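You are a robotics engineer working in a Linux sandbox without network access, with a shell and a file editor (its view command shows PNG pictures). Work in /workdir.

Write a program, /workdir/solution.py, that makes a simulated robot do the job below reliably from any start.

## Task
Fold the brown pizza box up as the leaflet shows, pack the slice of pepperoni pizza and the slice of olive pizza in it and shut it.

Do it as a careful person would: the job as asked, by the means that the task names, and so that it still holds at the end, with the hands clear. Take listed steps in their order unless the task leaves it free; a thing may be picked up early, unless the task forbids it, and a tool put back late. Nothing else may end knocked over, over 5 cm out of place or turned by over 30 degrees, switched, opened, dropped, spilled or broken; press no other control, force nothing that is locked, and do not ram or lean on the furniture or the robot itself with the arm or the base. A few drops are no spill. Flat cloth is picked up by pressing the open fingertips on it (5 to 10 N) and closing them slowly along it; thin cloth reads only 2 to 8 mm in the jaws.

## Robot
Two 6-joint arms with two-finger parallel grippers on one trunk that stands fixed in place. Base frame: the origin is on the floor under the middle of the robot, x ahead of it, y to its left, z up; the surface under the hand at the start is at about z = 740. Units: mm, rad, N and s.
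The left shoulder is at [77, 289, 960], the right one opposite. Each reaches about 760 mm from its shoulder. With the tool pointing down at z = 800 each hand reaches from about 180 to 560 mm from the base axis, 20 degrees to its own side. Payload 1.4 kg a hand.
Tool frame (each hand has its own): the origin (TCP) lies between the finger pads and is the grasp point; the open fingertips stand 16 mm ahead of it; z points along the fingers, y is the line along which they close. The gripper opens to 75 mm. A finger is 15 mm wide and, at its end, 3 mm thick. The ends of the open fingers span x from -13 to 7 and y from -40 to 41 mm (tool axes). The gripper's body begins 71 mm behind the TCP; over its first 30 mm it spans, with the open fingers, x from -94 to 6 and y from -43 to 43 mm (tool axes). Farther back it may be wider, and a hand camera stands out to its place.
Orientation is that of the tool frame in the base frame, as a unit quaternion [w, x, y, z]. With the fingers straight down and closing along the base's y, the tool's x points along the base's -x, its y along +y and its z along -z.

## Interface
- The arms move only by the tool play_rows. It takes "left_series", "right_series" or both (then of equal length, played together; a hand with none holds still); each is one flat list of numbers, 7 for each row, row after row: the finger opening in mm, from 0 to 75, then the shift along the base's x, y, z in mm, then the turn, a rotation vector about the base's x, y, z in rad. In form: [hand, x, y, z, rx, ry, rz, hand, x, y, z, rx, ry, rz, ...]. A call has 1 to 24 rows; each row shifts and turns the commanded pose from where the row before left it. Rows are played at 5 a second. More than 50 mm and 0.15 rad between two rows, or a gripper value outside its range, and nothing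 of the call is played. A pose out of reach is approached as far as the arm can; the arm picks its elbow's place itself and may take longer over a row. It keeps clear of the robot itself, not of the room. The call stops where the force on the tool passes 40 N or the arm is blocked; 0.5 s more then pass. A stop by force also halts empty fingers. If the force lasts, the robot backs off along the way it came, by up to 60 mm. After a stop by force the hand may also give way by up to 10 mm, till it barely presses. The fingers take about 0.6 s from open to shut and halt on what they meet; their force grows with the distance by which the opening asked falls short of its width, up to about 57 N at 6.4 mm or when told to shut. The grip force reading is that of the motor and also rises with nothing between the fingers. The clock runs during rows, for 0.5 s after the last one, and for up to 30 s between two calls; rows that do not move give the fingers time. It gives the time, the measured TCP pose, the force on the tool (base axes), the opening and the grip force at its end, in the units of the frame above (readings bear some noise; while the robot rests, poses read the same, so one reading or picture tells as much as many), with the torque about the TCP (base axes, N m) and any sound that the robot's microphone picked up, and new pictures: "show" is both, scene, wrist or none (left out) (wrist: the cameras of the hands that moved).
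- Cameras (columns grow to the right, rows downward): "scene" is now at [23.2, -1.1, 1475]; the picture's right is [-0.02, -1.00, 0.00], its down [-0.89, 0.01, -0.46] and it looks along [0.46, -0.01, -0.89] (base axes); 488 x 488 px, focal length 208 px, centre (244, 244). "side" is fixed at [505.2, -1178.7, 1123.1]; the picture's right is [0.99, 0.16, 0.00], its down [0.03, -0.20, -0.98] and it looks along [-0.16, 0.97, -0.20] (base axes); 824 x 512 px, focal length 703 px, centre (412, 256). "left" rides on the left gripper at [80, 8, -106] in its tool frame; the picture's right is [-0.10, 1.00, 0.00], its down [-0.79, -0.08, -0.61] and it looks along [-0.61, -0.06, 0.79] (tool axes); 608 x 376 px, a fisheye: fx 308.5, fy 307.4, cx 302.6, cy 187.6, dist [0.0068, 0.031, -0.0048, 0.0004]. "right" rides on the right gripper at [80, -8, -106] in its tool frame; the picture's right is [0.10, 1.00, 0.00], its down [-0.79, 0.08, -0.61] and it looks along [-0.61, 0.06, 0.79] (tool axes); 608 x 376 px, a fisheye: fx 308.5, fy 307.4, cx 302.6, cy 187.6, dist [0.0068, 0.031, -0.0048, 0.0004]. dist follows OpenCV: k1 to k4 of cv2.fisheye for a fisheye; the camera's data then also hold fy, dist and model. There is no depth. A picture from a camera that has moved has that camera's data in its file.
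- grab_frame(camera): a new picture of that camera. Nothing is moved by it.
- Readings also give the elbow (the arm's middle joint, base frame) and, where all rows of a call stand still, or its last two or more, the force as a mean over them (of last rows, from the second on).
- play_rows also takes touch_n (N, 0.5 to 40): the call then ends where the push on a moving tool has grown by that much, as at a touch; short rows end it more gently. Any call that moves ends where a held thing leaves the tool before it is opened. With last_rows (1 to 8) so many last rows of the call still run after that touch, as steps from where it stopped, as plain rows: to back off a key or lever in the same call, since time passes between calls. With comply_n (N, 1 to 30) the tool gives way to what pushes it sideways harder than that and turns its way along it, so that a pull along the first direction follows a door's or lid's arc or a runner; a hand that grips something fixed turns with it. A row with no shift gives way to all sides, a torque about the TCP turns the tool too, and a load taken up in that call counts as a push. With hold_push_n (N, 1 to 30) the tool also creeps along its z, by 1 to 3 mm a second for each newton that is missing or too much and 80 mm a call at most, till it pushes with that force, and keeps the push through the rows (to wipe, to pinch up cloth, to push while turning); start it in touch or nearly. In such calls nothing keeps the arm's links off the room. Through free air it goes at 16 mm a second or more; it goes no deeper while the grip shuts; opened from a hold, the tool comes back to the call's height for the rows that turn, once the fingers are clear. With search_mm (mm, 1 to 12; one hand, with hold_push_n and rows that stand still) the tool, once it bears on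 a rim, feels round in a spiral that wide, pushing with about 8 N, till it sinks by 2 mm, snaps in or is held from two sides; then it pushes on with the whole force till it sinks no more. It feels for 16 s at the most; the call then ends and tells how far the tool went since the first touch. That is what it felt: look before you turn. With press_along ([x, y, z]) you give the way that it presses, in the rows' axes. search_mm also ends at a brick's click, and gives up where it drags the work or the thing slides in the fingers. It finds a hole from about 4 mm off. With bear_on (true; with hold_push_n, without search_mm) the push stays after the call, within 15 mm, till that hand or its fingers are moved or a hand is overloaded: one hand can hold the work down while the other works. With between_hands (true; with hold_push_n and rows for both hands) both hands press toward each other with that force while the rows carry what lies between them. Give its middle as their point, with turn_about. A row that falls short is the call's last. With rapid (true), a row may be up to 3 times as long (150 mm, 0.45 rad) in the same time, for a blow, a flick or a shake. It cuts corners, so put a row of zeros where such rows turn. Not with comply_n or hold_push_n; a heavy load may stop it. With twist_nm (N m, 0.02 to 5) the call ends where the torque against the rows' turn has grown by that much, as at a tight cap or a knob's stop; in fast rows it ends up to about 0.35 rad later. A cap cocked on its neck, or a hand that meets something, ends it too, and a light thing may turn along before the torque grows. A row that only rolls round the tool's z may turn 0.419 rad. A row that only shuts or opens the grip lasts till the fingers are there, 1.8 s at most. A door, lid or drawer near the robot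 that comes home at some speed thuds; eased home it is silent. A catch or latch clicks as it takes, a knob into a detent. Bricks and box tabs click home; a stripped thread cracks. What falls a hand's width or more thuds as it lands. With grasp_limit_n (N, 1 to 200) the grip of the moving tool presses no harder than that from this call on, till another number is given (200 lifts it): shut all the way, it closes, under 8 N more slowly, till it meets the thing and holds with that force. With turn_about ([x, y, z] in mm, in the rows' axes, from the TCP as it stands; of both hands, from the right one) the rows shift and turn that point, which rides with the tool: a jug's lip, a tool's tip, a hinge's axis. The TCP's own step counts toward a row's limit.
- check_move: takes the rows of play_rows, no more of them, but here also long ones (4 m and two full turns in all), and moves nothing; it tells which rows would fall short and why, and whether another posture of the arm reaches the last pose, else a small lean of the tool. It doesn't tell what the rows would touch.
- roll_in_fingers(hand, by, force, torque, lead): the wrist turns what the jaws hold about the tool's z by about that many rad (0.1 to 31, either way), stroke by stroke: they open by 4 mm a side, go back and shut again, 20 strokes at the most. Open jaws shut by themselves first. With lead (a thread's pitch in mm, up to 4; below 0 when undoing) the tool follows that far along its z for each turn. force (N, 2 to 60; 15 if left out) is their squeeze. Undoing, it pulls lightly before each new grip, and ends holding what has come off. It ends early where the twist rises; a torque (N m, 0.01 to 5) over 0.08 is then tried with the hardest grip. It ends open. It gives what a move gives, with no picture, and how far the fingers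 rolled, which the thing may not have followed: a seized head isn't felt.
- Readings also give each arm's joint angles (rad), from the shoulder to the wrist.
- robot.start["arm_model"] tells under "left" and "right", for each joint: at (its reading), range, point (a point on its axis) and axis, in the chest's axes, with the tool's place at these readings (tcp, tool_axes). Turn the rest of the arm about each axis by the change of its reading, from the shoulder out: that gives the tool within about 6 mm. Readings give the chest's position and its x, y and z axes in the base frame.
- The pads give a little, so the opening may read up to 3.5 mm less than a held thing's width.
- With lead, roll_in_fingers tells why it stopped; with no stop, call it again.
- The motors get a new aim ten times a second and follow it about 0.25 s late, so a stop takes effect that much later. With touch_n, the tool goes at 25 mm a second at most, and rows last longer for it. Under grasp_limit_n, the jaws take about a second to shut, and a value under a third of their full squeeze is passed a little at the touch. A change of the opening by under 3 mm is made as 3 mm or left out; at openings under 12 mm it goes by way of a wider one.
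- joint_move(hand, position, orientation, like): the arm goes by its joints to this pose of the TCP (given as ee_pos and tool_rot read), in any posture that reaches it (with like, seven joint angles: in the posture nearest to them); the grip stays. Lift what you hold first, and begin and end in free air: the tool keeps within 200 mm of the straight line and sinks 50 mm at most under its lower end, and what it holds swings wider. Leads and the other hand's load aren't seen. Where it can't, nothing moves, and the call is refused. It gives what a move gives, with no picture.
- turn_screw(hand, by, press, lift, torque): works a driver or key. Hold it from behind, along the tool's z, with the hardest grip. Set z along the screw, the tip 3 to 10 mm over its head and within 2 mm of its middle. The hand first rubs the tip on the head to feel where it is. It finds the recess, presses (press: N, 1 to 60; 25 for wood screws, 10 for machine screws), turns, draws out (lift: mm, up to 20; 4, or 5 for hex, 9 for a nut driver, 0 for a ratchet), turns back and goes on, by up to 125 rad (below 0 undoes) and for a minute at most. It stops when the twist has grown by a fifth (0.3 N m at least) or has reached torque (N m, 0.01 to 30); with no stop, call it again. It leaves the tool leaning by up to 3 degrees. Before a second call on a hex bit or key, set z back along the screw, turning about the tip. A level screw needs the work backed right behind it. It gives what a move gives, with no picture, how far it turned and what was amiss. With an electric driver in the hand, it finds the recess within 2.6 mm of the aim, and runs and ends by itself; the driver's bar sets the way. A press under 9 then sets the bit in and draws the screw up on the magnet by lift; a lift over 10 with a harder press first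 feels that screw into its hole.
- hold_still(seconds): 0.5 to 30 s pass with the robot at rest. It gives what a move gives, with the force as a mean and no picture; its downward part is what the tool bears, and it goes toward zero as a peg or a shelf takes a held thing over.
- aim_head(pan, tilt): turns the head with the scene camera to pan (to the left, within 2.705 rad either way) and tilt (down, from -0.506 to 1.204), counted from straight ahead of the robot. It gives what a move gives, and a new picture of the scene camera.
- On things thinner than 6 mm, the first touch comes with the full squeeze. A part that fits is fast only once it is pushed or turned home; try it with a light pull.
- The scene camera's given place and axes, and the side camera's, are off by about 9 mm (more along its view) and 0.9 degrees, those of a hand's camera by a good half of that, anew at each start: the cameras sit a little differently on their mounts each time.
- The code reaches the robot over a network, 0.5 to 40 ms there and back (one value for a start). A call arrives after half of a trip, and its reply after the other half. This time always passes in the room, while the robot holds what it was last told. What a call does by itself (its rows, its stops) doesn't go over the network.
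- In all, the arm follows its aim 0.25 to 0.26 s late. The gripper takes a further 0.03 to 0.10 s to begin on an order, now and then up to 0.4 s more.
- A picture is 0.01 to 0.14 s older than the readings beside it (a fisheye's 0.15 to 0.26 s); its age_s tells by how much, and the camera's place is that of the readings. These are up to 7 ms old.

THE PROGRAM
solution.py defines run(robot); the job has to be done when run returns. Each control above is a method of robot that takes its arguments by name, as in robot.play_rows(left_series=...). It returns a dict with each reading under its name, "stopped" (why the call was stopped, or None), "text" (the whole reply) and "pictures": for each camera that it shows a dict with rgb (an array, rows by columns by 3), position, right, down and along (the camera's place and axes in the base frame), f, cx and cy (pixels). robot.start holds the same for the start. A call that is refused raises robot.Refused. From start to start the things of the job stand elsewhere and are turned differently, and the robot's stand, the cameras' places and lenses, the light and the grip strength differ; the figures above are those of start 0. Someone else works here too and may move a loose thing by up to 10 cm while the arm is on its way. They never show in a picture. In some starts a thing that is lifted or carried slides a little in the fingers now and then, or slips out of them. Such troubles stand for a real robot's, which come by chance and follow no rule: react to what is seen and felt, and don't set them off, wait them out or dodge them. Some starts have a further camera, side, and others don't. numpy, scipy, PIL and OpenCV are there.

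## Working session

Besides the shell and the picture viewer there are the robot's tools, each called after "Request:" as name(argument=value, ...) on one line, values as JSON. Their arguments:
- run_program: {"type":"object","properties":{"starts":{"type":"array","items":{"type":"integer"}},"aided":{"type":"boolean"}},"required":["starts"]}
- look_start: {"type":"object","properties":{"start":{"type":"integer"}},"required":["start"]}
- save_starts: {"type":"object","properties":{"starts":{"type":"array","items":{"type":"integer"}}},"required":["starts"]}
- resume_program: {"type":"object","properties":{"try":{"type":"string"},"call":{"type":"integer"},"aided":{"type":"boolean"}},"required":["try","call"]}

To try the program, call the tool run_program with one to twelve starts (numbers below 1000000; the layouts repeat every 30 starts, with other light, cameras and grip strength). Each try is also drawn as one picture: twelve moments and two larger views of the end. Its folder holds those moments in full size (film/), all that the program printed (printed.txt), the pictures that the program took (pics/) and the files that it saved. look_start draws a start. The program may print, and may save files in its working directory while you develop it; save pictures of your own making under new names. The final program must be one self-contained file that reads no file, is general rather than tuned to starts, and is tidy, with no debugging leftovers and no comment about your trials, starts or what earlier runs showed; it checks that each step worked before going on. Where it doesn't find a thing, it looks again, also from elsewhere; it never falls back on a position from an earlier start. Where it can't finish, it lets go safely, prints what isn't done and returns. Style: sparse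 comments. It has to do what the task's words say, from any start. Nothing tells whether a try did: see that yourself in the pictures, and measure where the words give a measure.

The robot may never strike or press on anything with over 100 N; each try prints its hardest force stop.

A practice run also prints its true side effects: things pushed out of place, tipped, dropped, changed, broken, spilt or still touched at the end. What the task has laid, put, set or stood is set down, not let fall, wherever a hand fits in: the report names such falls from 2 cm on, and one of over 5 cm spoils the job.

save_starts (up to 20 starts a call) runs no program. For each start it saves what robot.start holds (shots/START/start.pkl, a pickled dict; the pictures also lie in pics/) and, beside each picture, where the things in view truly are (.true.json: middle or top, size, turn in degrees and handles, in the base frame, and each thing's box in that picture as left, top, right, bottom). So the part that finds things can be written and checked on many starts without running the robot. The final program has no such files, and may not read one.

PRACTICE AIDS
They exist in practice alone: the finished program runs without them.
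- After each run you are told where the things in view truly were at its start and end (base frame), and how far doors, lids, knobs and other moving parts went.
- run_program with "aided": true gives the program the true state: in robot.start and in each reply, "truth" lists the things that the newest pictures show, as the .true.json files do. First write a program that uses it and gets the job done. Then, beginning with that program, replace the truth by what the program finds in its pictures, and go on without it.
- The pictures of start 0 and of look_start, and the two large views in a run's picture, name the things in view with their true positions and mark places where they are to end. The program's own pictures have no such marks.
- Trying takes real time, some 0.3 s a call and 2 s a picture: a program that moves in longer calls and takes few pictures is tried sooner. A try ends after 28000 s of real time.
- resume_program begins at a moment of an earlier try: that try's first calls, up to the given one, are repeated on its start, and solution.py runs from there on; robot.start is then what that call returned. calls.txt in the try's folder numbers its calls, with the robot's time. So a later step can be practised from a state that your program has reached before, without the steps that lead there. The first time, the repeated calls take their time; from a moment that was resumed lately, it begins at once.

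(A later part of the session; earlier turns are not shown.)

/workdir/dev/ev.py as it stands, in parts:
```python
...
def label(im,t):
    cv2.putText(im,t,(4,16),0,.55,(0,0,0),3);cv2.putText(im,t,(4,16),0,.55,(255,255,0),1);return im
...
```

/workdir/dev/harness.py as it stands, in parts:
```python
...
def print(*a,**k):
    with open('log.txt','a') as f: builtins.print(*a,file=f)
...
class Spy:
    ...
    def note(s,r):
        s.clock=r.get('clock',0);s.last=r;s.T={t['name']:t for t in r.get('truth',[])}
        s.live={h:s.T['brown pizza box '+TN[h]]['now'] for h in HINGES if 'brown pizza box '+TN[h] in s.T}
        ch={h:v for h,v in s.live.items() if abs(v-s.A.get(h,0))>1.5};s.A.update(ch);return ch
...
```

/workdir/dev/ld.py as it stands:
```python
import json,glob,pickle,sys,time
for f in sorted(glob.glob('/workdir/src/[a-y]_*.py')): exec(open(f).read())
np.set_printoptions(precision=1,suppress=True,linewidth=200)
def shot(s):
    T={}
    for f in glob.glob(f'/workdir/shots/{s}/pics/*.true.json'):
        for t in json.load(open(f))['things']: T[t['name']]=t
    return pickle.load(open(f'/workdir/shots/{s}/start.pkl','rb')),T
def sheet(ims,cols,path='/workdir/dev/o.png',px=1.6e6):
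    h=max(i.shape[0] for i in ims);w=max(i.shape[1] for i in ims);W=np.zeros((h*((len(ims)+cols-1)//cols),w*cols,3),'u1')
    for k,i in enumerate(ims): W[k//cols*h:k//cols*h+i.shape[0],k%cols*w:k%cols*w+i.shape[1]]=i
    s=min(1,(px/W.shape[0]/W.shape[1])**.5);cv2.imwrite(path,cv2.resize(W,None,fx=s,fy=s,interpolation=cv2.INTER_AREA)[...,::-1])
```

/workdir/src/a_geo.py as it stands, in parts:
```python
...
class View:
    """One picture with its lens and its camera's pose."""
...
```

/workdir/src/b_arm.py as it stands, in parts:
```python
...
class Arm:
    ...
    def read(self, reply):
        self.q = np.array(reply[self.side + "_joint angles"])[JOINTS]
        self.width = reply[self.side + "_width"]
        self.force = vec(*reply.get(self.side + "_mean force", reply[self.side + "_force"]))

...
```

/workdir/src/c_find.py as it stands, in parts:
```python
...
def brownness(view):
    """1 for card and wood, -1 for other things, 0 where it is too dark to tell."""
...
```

View /workdir/dev/o.png

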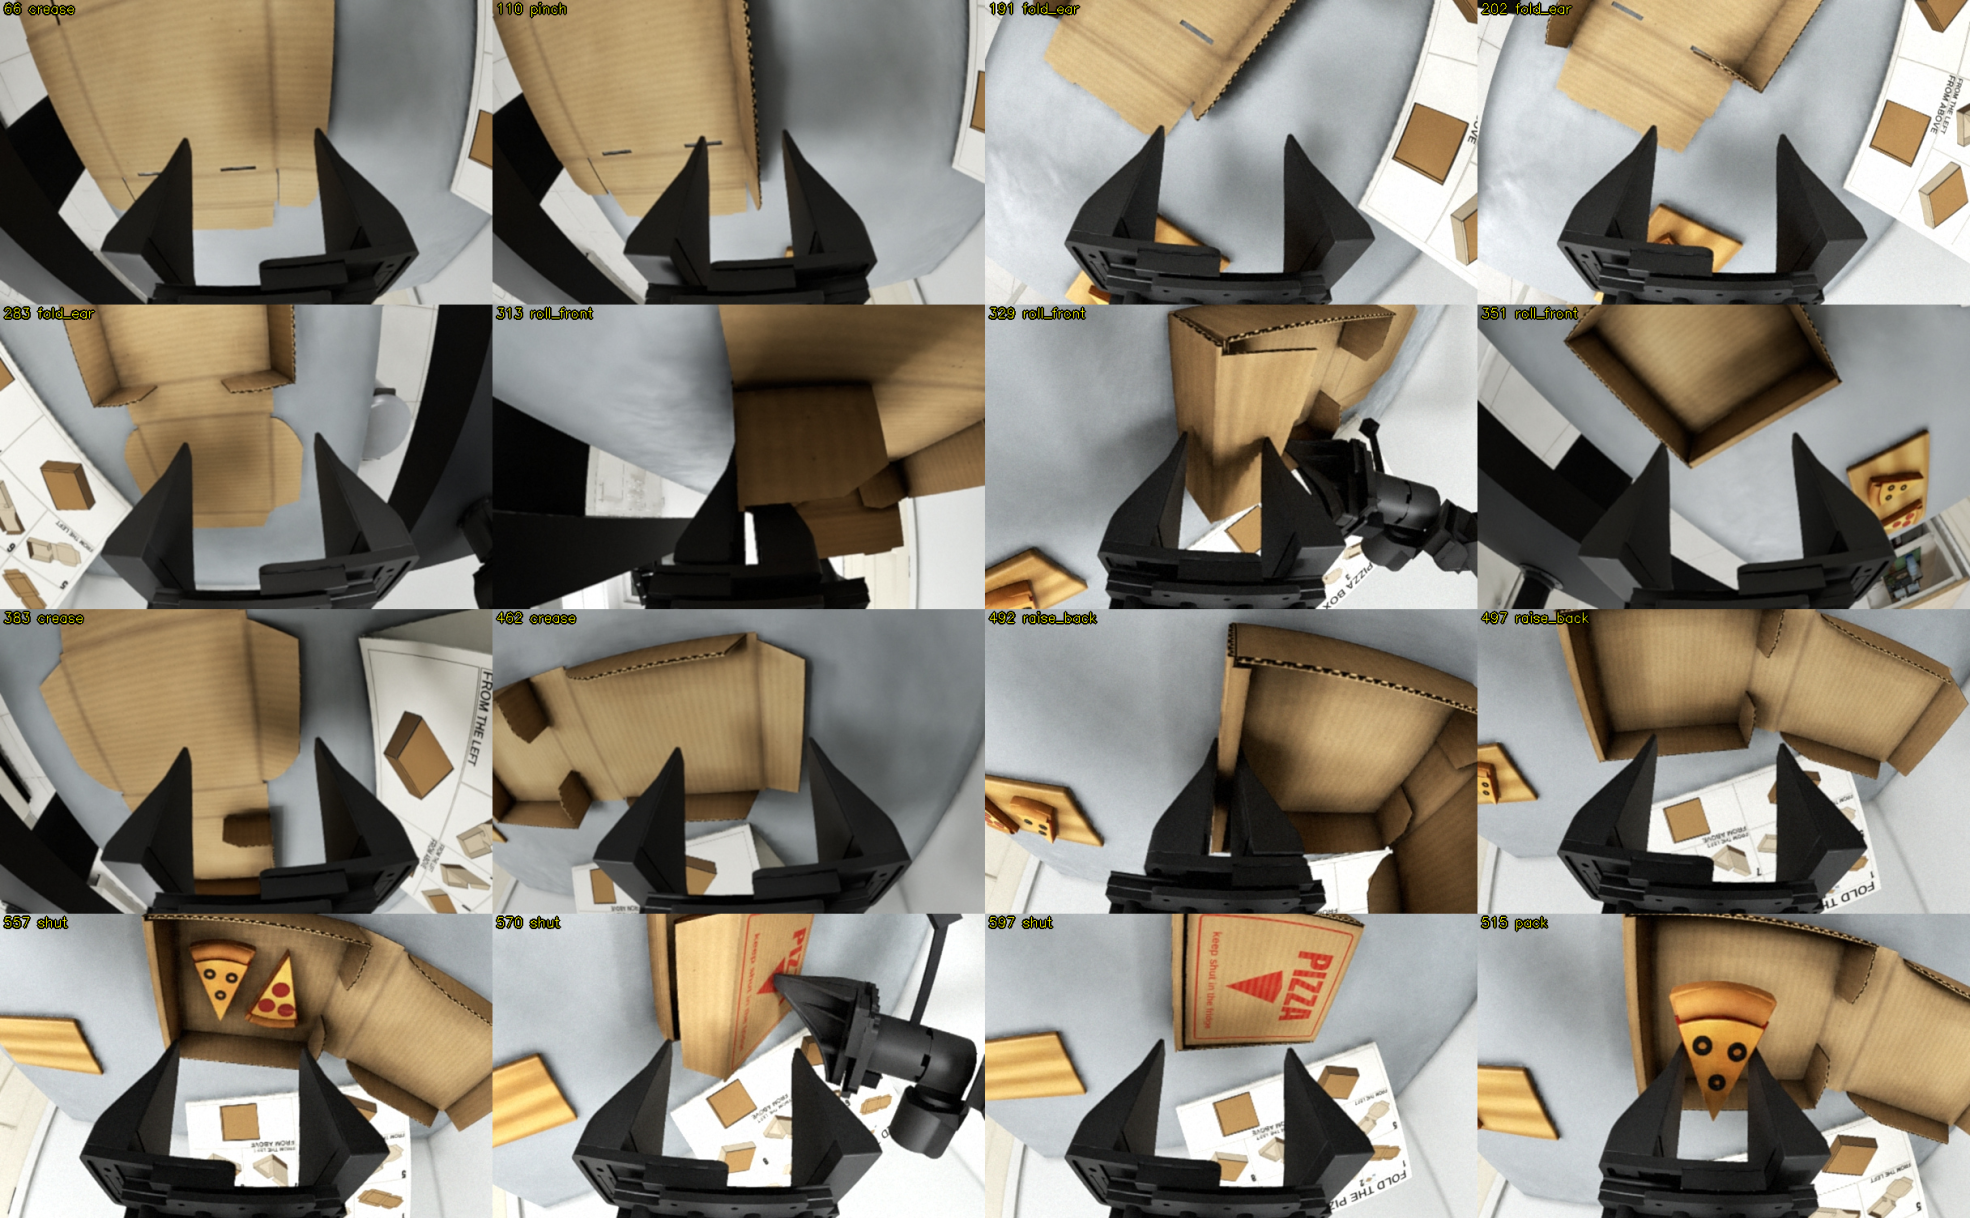

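Request:
save_starts(starts=[30,31,32,33,34,35,36,37,38,39,40,41,42,43,44,45,46,47,48,49])

```text
shots/30: start.pkl, pics/000_scene.true.json, pics/000_right.true.json, pics/000_left.true.json, pics/000_side.true.json
shots/31: start.pkl, pics/000_scene.true.json, pics/000_right.true.json, pics/000_left.true.json, pics/000_side.true.json
shots/32: start.pkl, pics/000_scene.true.json, pics/000_right.true.json, pics/000_left.true.json, pics/000_side.true.json
shots/33: start.pkl, pics/000_scene.true.json, pics/000_right.true.json, pics/000_left.true.json, pics/000_side.true.json
shots/34: start.pkl, pics/000_scene.true.json, pics/000_right.true.json, pics/000_left.true.json, pics/000_side.true.json
shots/35: start.pkl, pics/000_scene.true.json, pics/000_right.true.json, pics/000_left.true.json, pics/000_side.true.json
shots/36: start.pkl, pics/000_scene.true.json, pics/000_right.true.json, pics/000_left.true.json, pics/000_side.true.json
shots/37: start.pkl, pics/000_scene.true.json, pics/000_right.true.json, pics/000_left.true.json, pics/000_side.true.json
shots/38: start.pkl, pics/000_scene.true.json, pics/000_right.true.json, pics/000_left.true.json, pics/000_side.true.json
shots/39: start.pkl, pics/000_scene.true.json, pics/000_right.true.json, pics/000_left.true.json, pics/000_side.true.json
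shots/40: start.pkl, pics/000_scene.true.json, pics/000_right.true.json, pics/000_left.true.json, pics/000_side.true.json
shots/41: start.pkl, pics/000_scene.true.json, pics/000_right.true.json, pics/000_left.true.json, pics/000_side.true.json
shots/42: start.pkl, pics/000_scene.true.json, pics/000_right.true.json, pics/000_left.true.json, pics/000_side.true.json
shots/43: start.pkl, pics/000_scene.true.json, pics/000_right.true.json, pics/000_left.true.json, pics/000_side.true.json
shots/44: start.pkl, pics/000_scene.true.json, pics/000_right.true.json, pics/000_left.true.json, pics/000_side.true.json
shots/45: start.pkl, pics/000_scene.true.json, pics/000_right.true.json, pics/000_left.true.json, pics/000_side.true.json
shots/46: start.pkl, pics/000_scene.true.json, pics/000_right.true.json, pics/000_left.true.json, pics/000_side.true.json
shots/47: start.pkl, pics/000_scene.true.json, pics/000_right.true.json, pics/000_left.true.json, pics/000_side.true.json
shots/48: start.pkl, pics/000_scene.true.json, pics/000_right.true.json, pics/000_left.true.json, pics/000_side.true.json
shots/49: start.pkl, pics/000_scene.true.json, pics/000_right.true.json, pics/000_left.true.json, pics/000_side.true.json
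```

```bash
cd /workdir && ls shots | tr '\n' ' ' && cat > /tmp/a.py <<'EOF'
exec(open('/workdir/dev/ev.py').read())
ims=[]
for n in sorted(map(int,os.listdir('/workdir/shots'))):
    s,T=shot(n);ims.append(label(cv2.resize(s['pictures']['left']['rgb'],None,fx=.35,fy=.35,interpolation=cv2.INTER_AREA),str(n)))
sheet(ims,10,px=2e6)
EOF
python3 /tmp/a.py
```

```text
0 1 10 11 12 13 14 15 16 17 18 19 2 20 21 22 23 24 25 26 27 28 29 3 30 31 32 33 34 35 36 37 38 39 4 40 41 42 43 44 45 46 47 48 49 5 6 7 8 9 
```

View /workdir/dev/o.png

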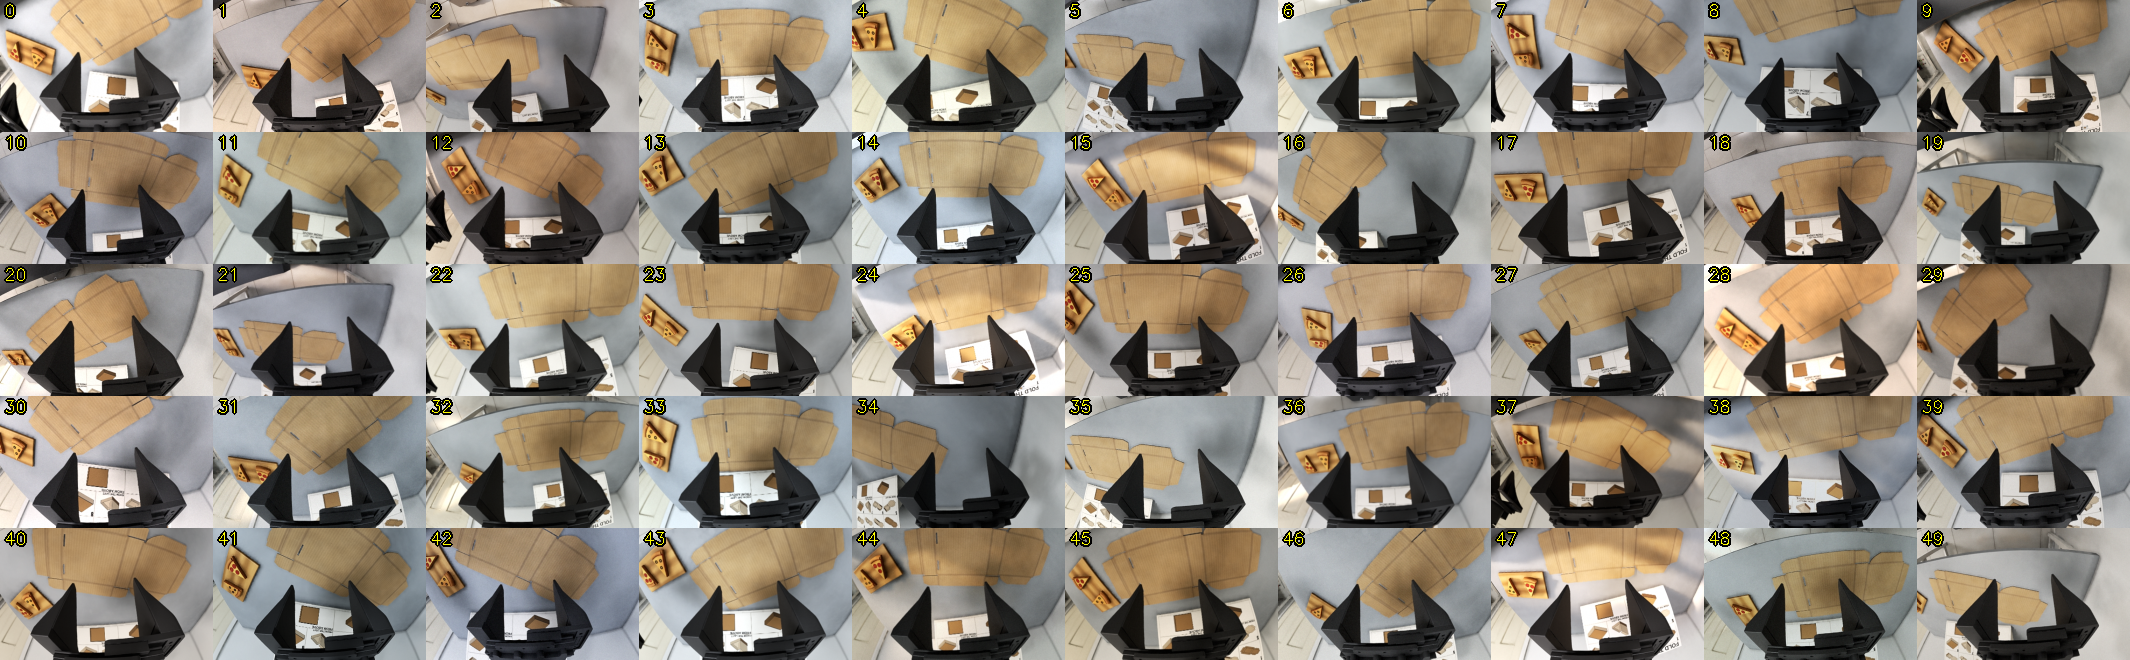

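```bash
cd /workdir && cat > /tmp/a.py <<'EOF'
exec(open('/workdir/dev/ev.py').read())
for n in range(0,20):
    o=''
    for m in (n,n+30):
        s,T=shot(m);b=T['brown pizza box'];c=[t for k,t in T.items() if 'board' in k][0];o+=f"{m}: {b['centre'][:2]} {b['yaw']} {c['centre'][:2]} | "
    print(o)
ims=[]
for n in (15,24,28,37,47,35):
    s,T=shot(n);v=View(s['pictures']['left'],'left');ims.append(v.rgb)
    r,b=v.smooth[...,0],v.smooth[...,2];w=(r-b)/(r+b+10)
    ims.append(cv2.applyColorMap(np.uint8(np.clip((w+.1)/.6,0,1)*255),cv2.COLORMAP_TURBO)[...,::-1])
    ims.append(np.uint8((brownness(v)[...,None]+1)*127).repeat(3,2))
sheet(ims,6,px=1.3e6)
EOF
python3 /tmp/a.py
```

```text
Traceback (most recent call last):
  File "/tmp/a.py", line 5, in <module>
    s,T=shot(m);b=T['brown pizza box'];c=[t for k,t in T.items() if 'board' in k][0];o+=f"{m}: {b['centre'][:2]} {b['yaw']} {c['centre'][:2]} | "
                                         ~~~~~~~~~~~~~~~~~~~~~~~~~~~~~~~~~~~~~~~~^^^
IndexError: list index out of range
```

View /workdir/dev/o.png

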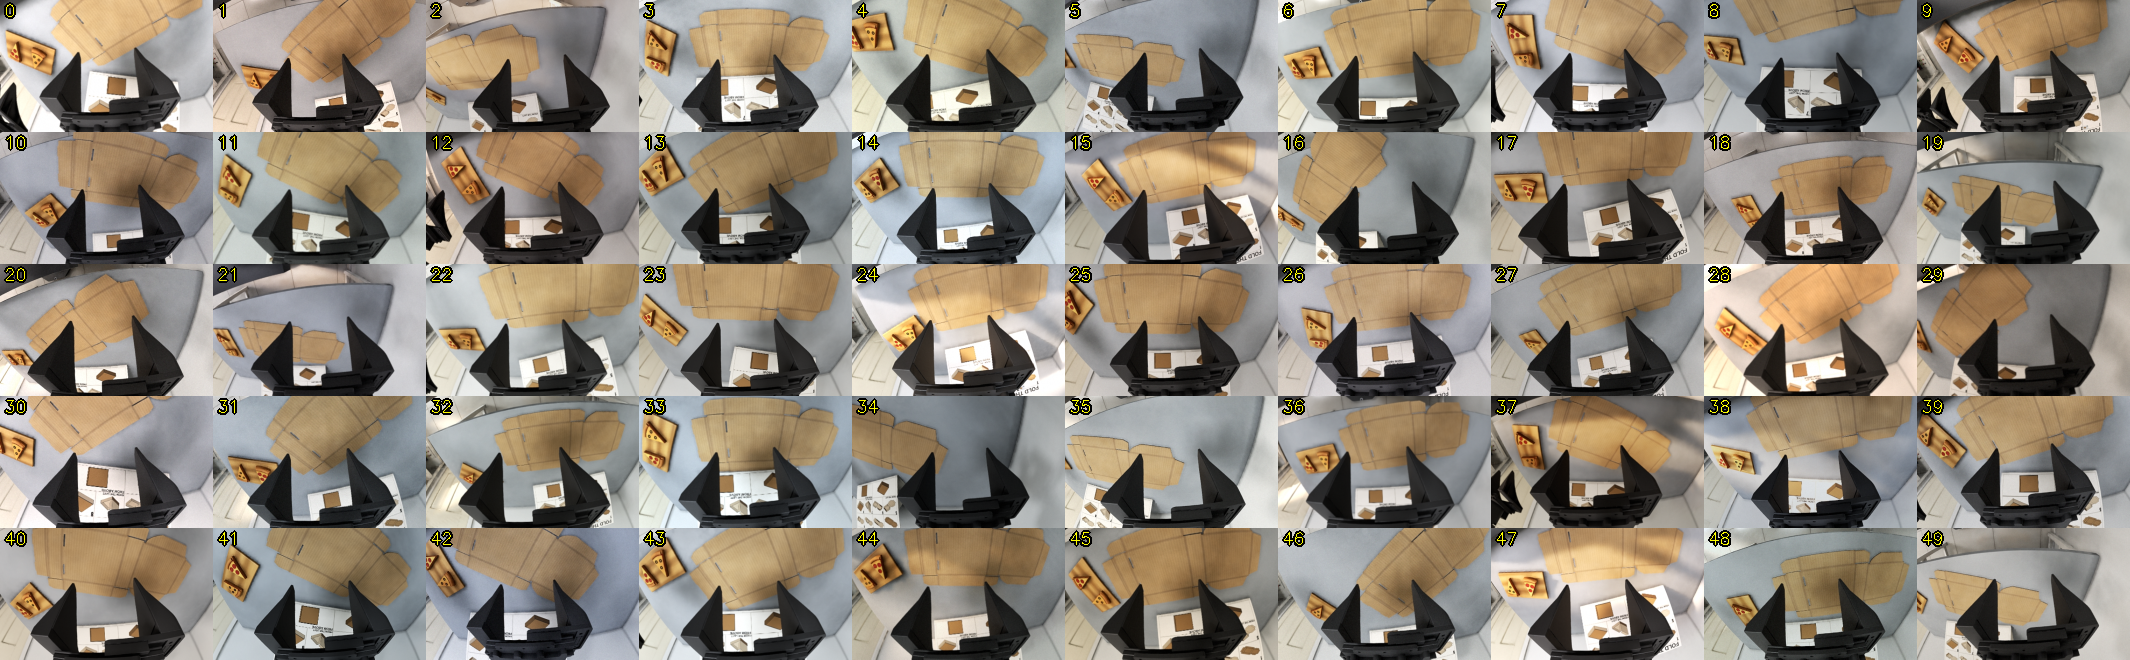

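```bash
cd /workdir && sed -i "s/if 'board' in k/if 'olive' in k/; s/range(0,20)/range(0,20,2)/" /tmp/a.py && rm dev/o.png; python3 /tmp/a.py
```

```text
0: [296.0, 130.0] 28.0 [399.0, -175.0] | 30: [296.0, 130.0] 28.0 [399.0, -175.0] | 
2: [449.0, 195.0] 1.0 [647.0, -145.0] | 32: [449.0, 195.0] 1.0 [647.0, -144.0] | 
4: [374.0, 93.0] -25.0 [323.0, -224.0] | 34: [374.0, 93.0] -25.0 [323.0, -224.0] | 
6: [370.0, 222.0] 8.0 [442.0, -73.0] | 36: [370.0, 223.0] 8.0 [442.0, -72.0] | 
8: [273.0, 264.0] 13.0 [438.0, -64.0] | 38: [273.0, 264.0] 13.0 [438.0, -64.0] | 
10: [375.0, 157.0] -15.0 [517.0, -128.0] | 40: [375.0, 157.0] -15.0 [517.0, -128.0] | 
12: [303.0, 166.0] -33.0 [401.0, -106.0] | 42: [303.0, 166.0] -33.0 [402.0, -106.0] | 
14: [345.0, 243.0] -6.0 [384.0, -175.0] | 44: [345.0, 243.0] -6.0 [384.0, -175.0] | 
16: [448.0, 253.0] 43.0 [563.0, -157.0] | 46: [448.0, 253.0] 43.0 [563.0, -157.0] | 
18: [485.0, 266.0] 3.0 [641.0, -112.0] | 48: [485.0, 266.0] 3.0 [641.0, -112.0] | 
```

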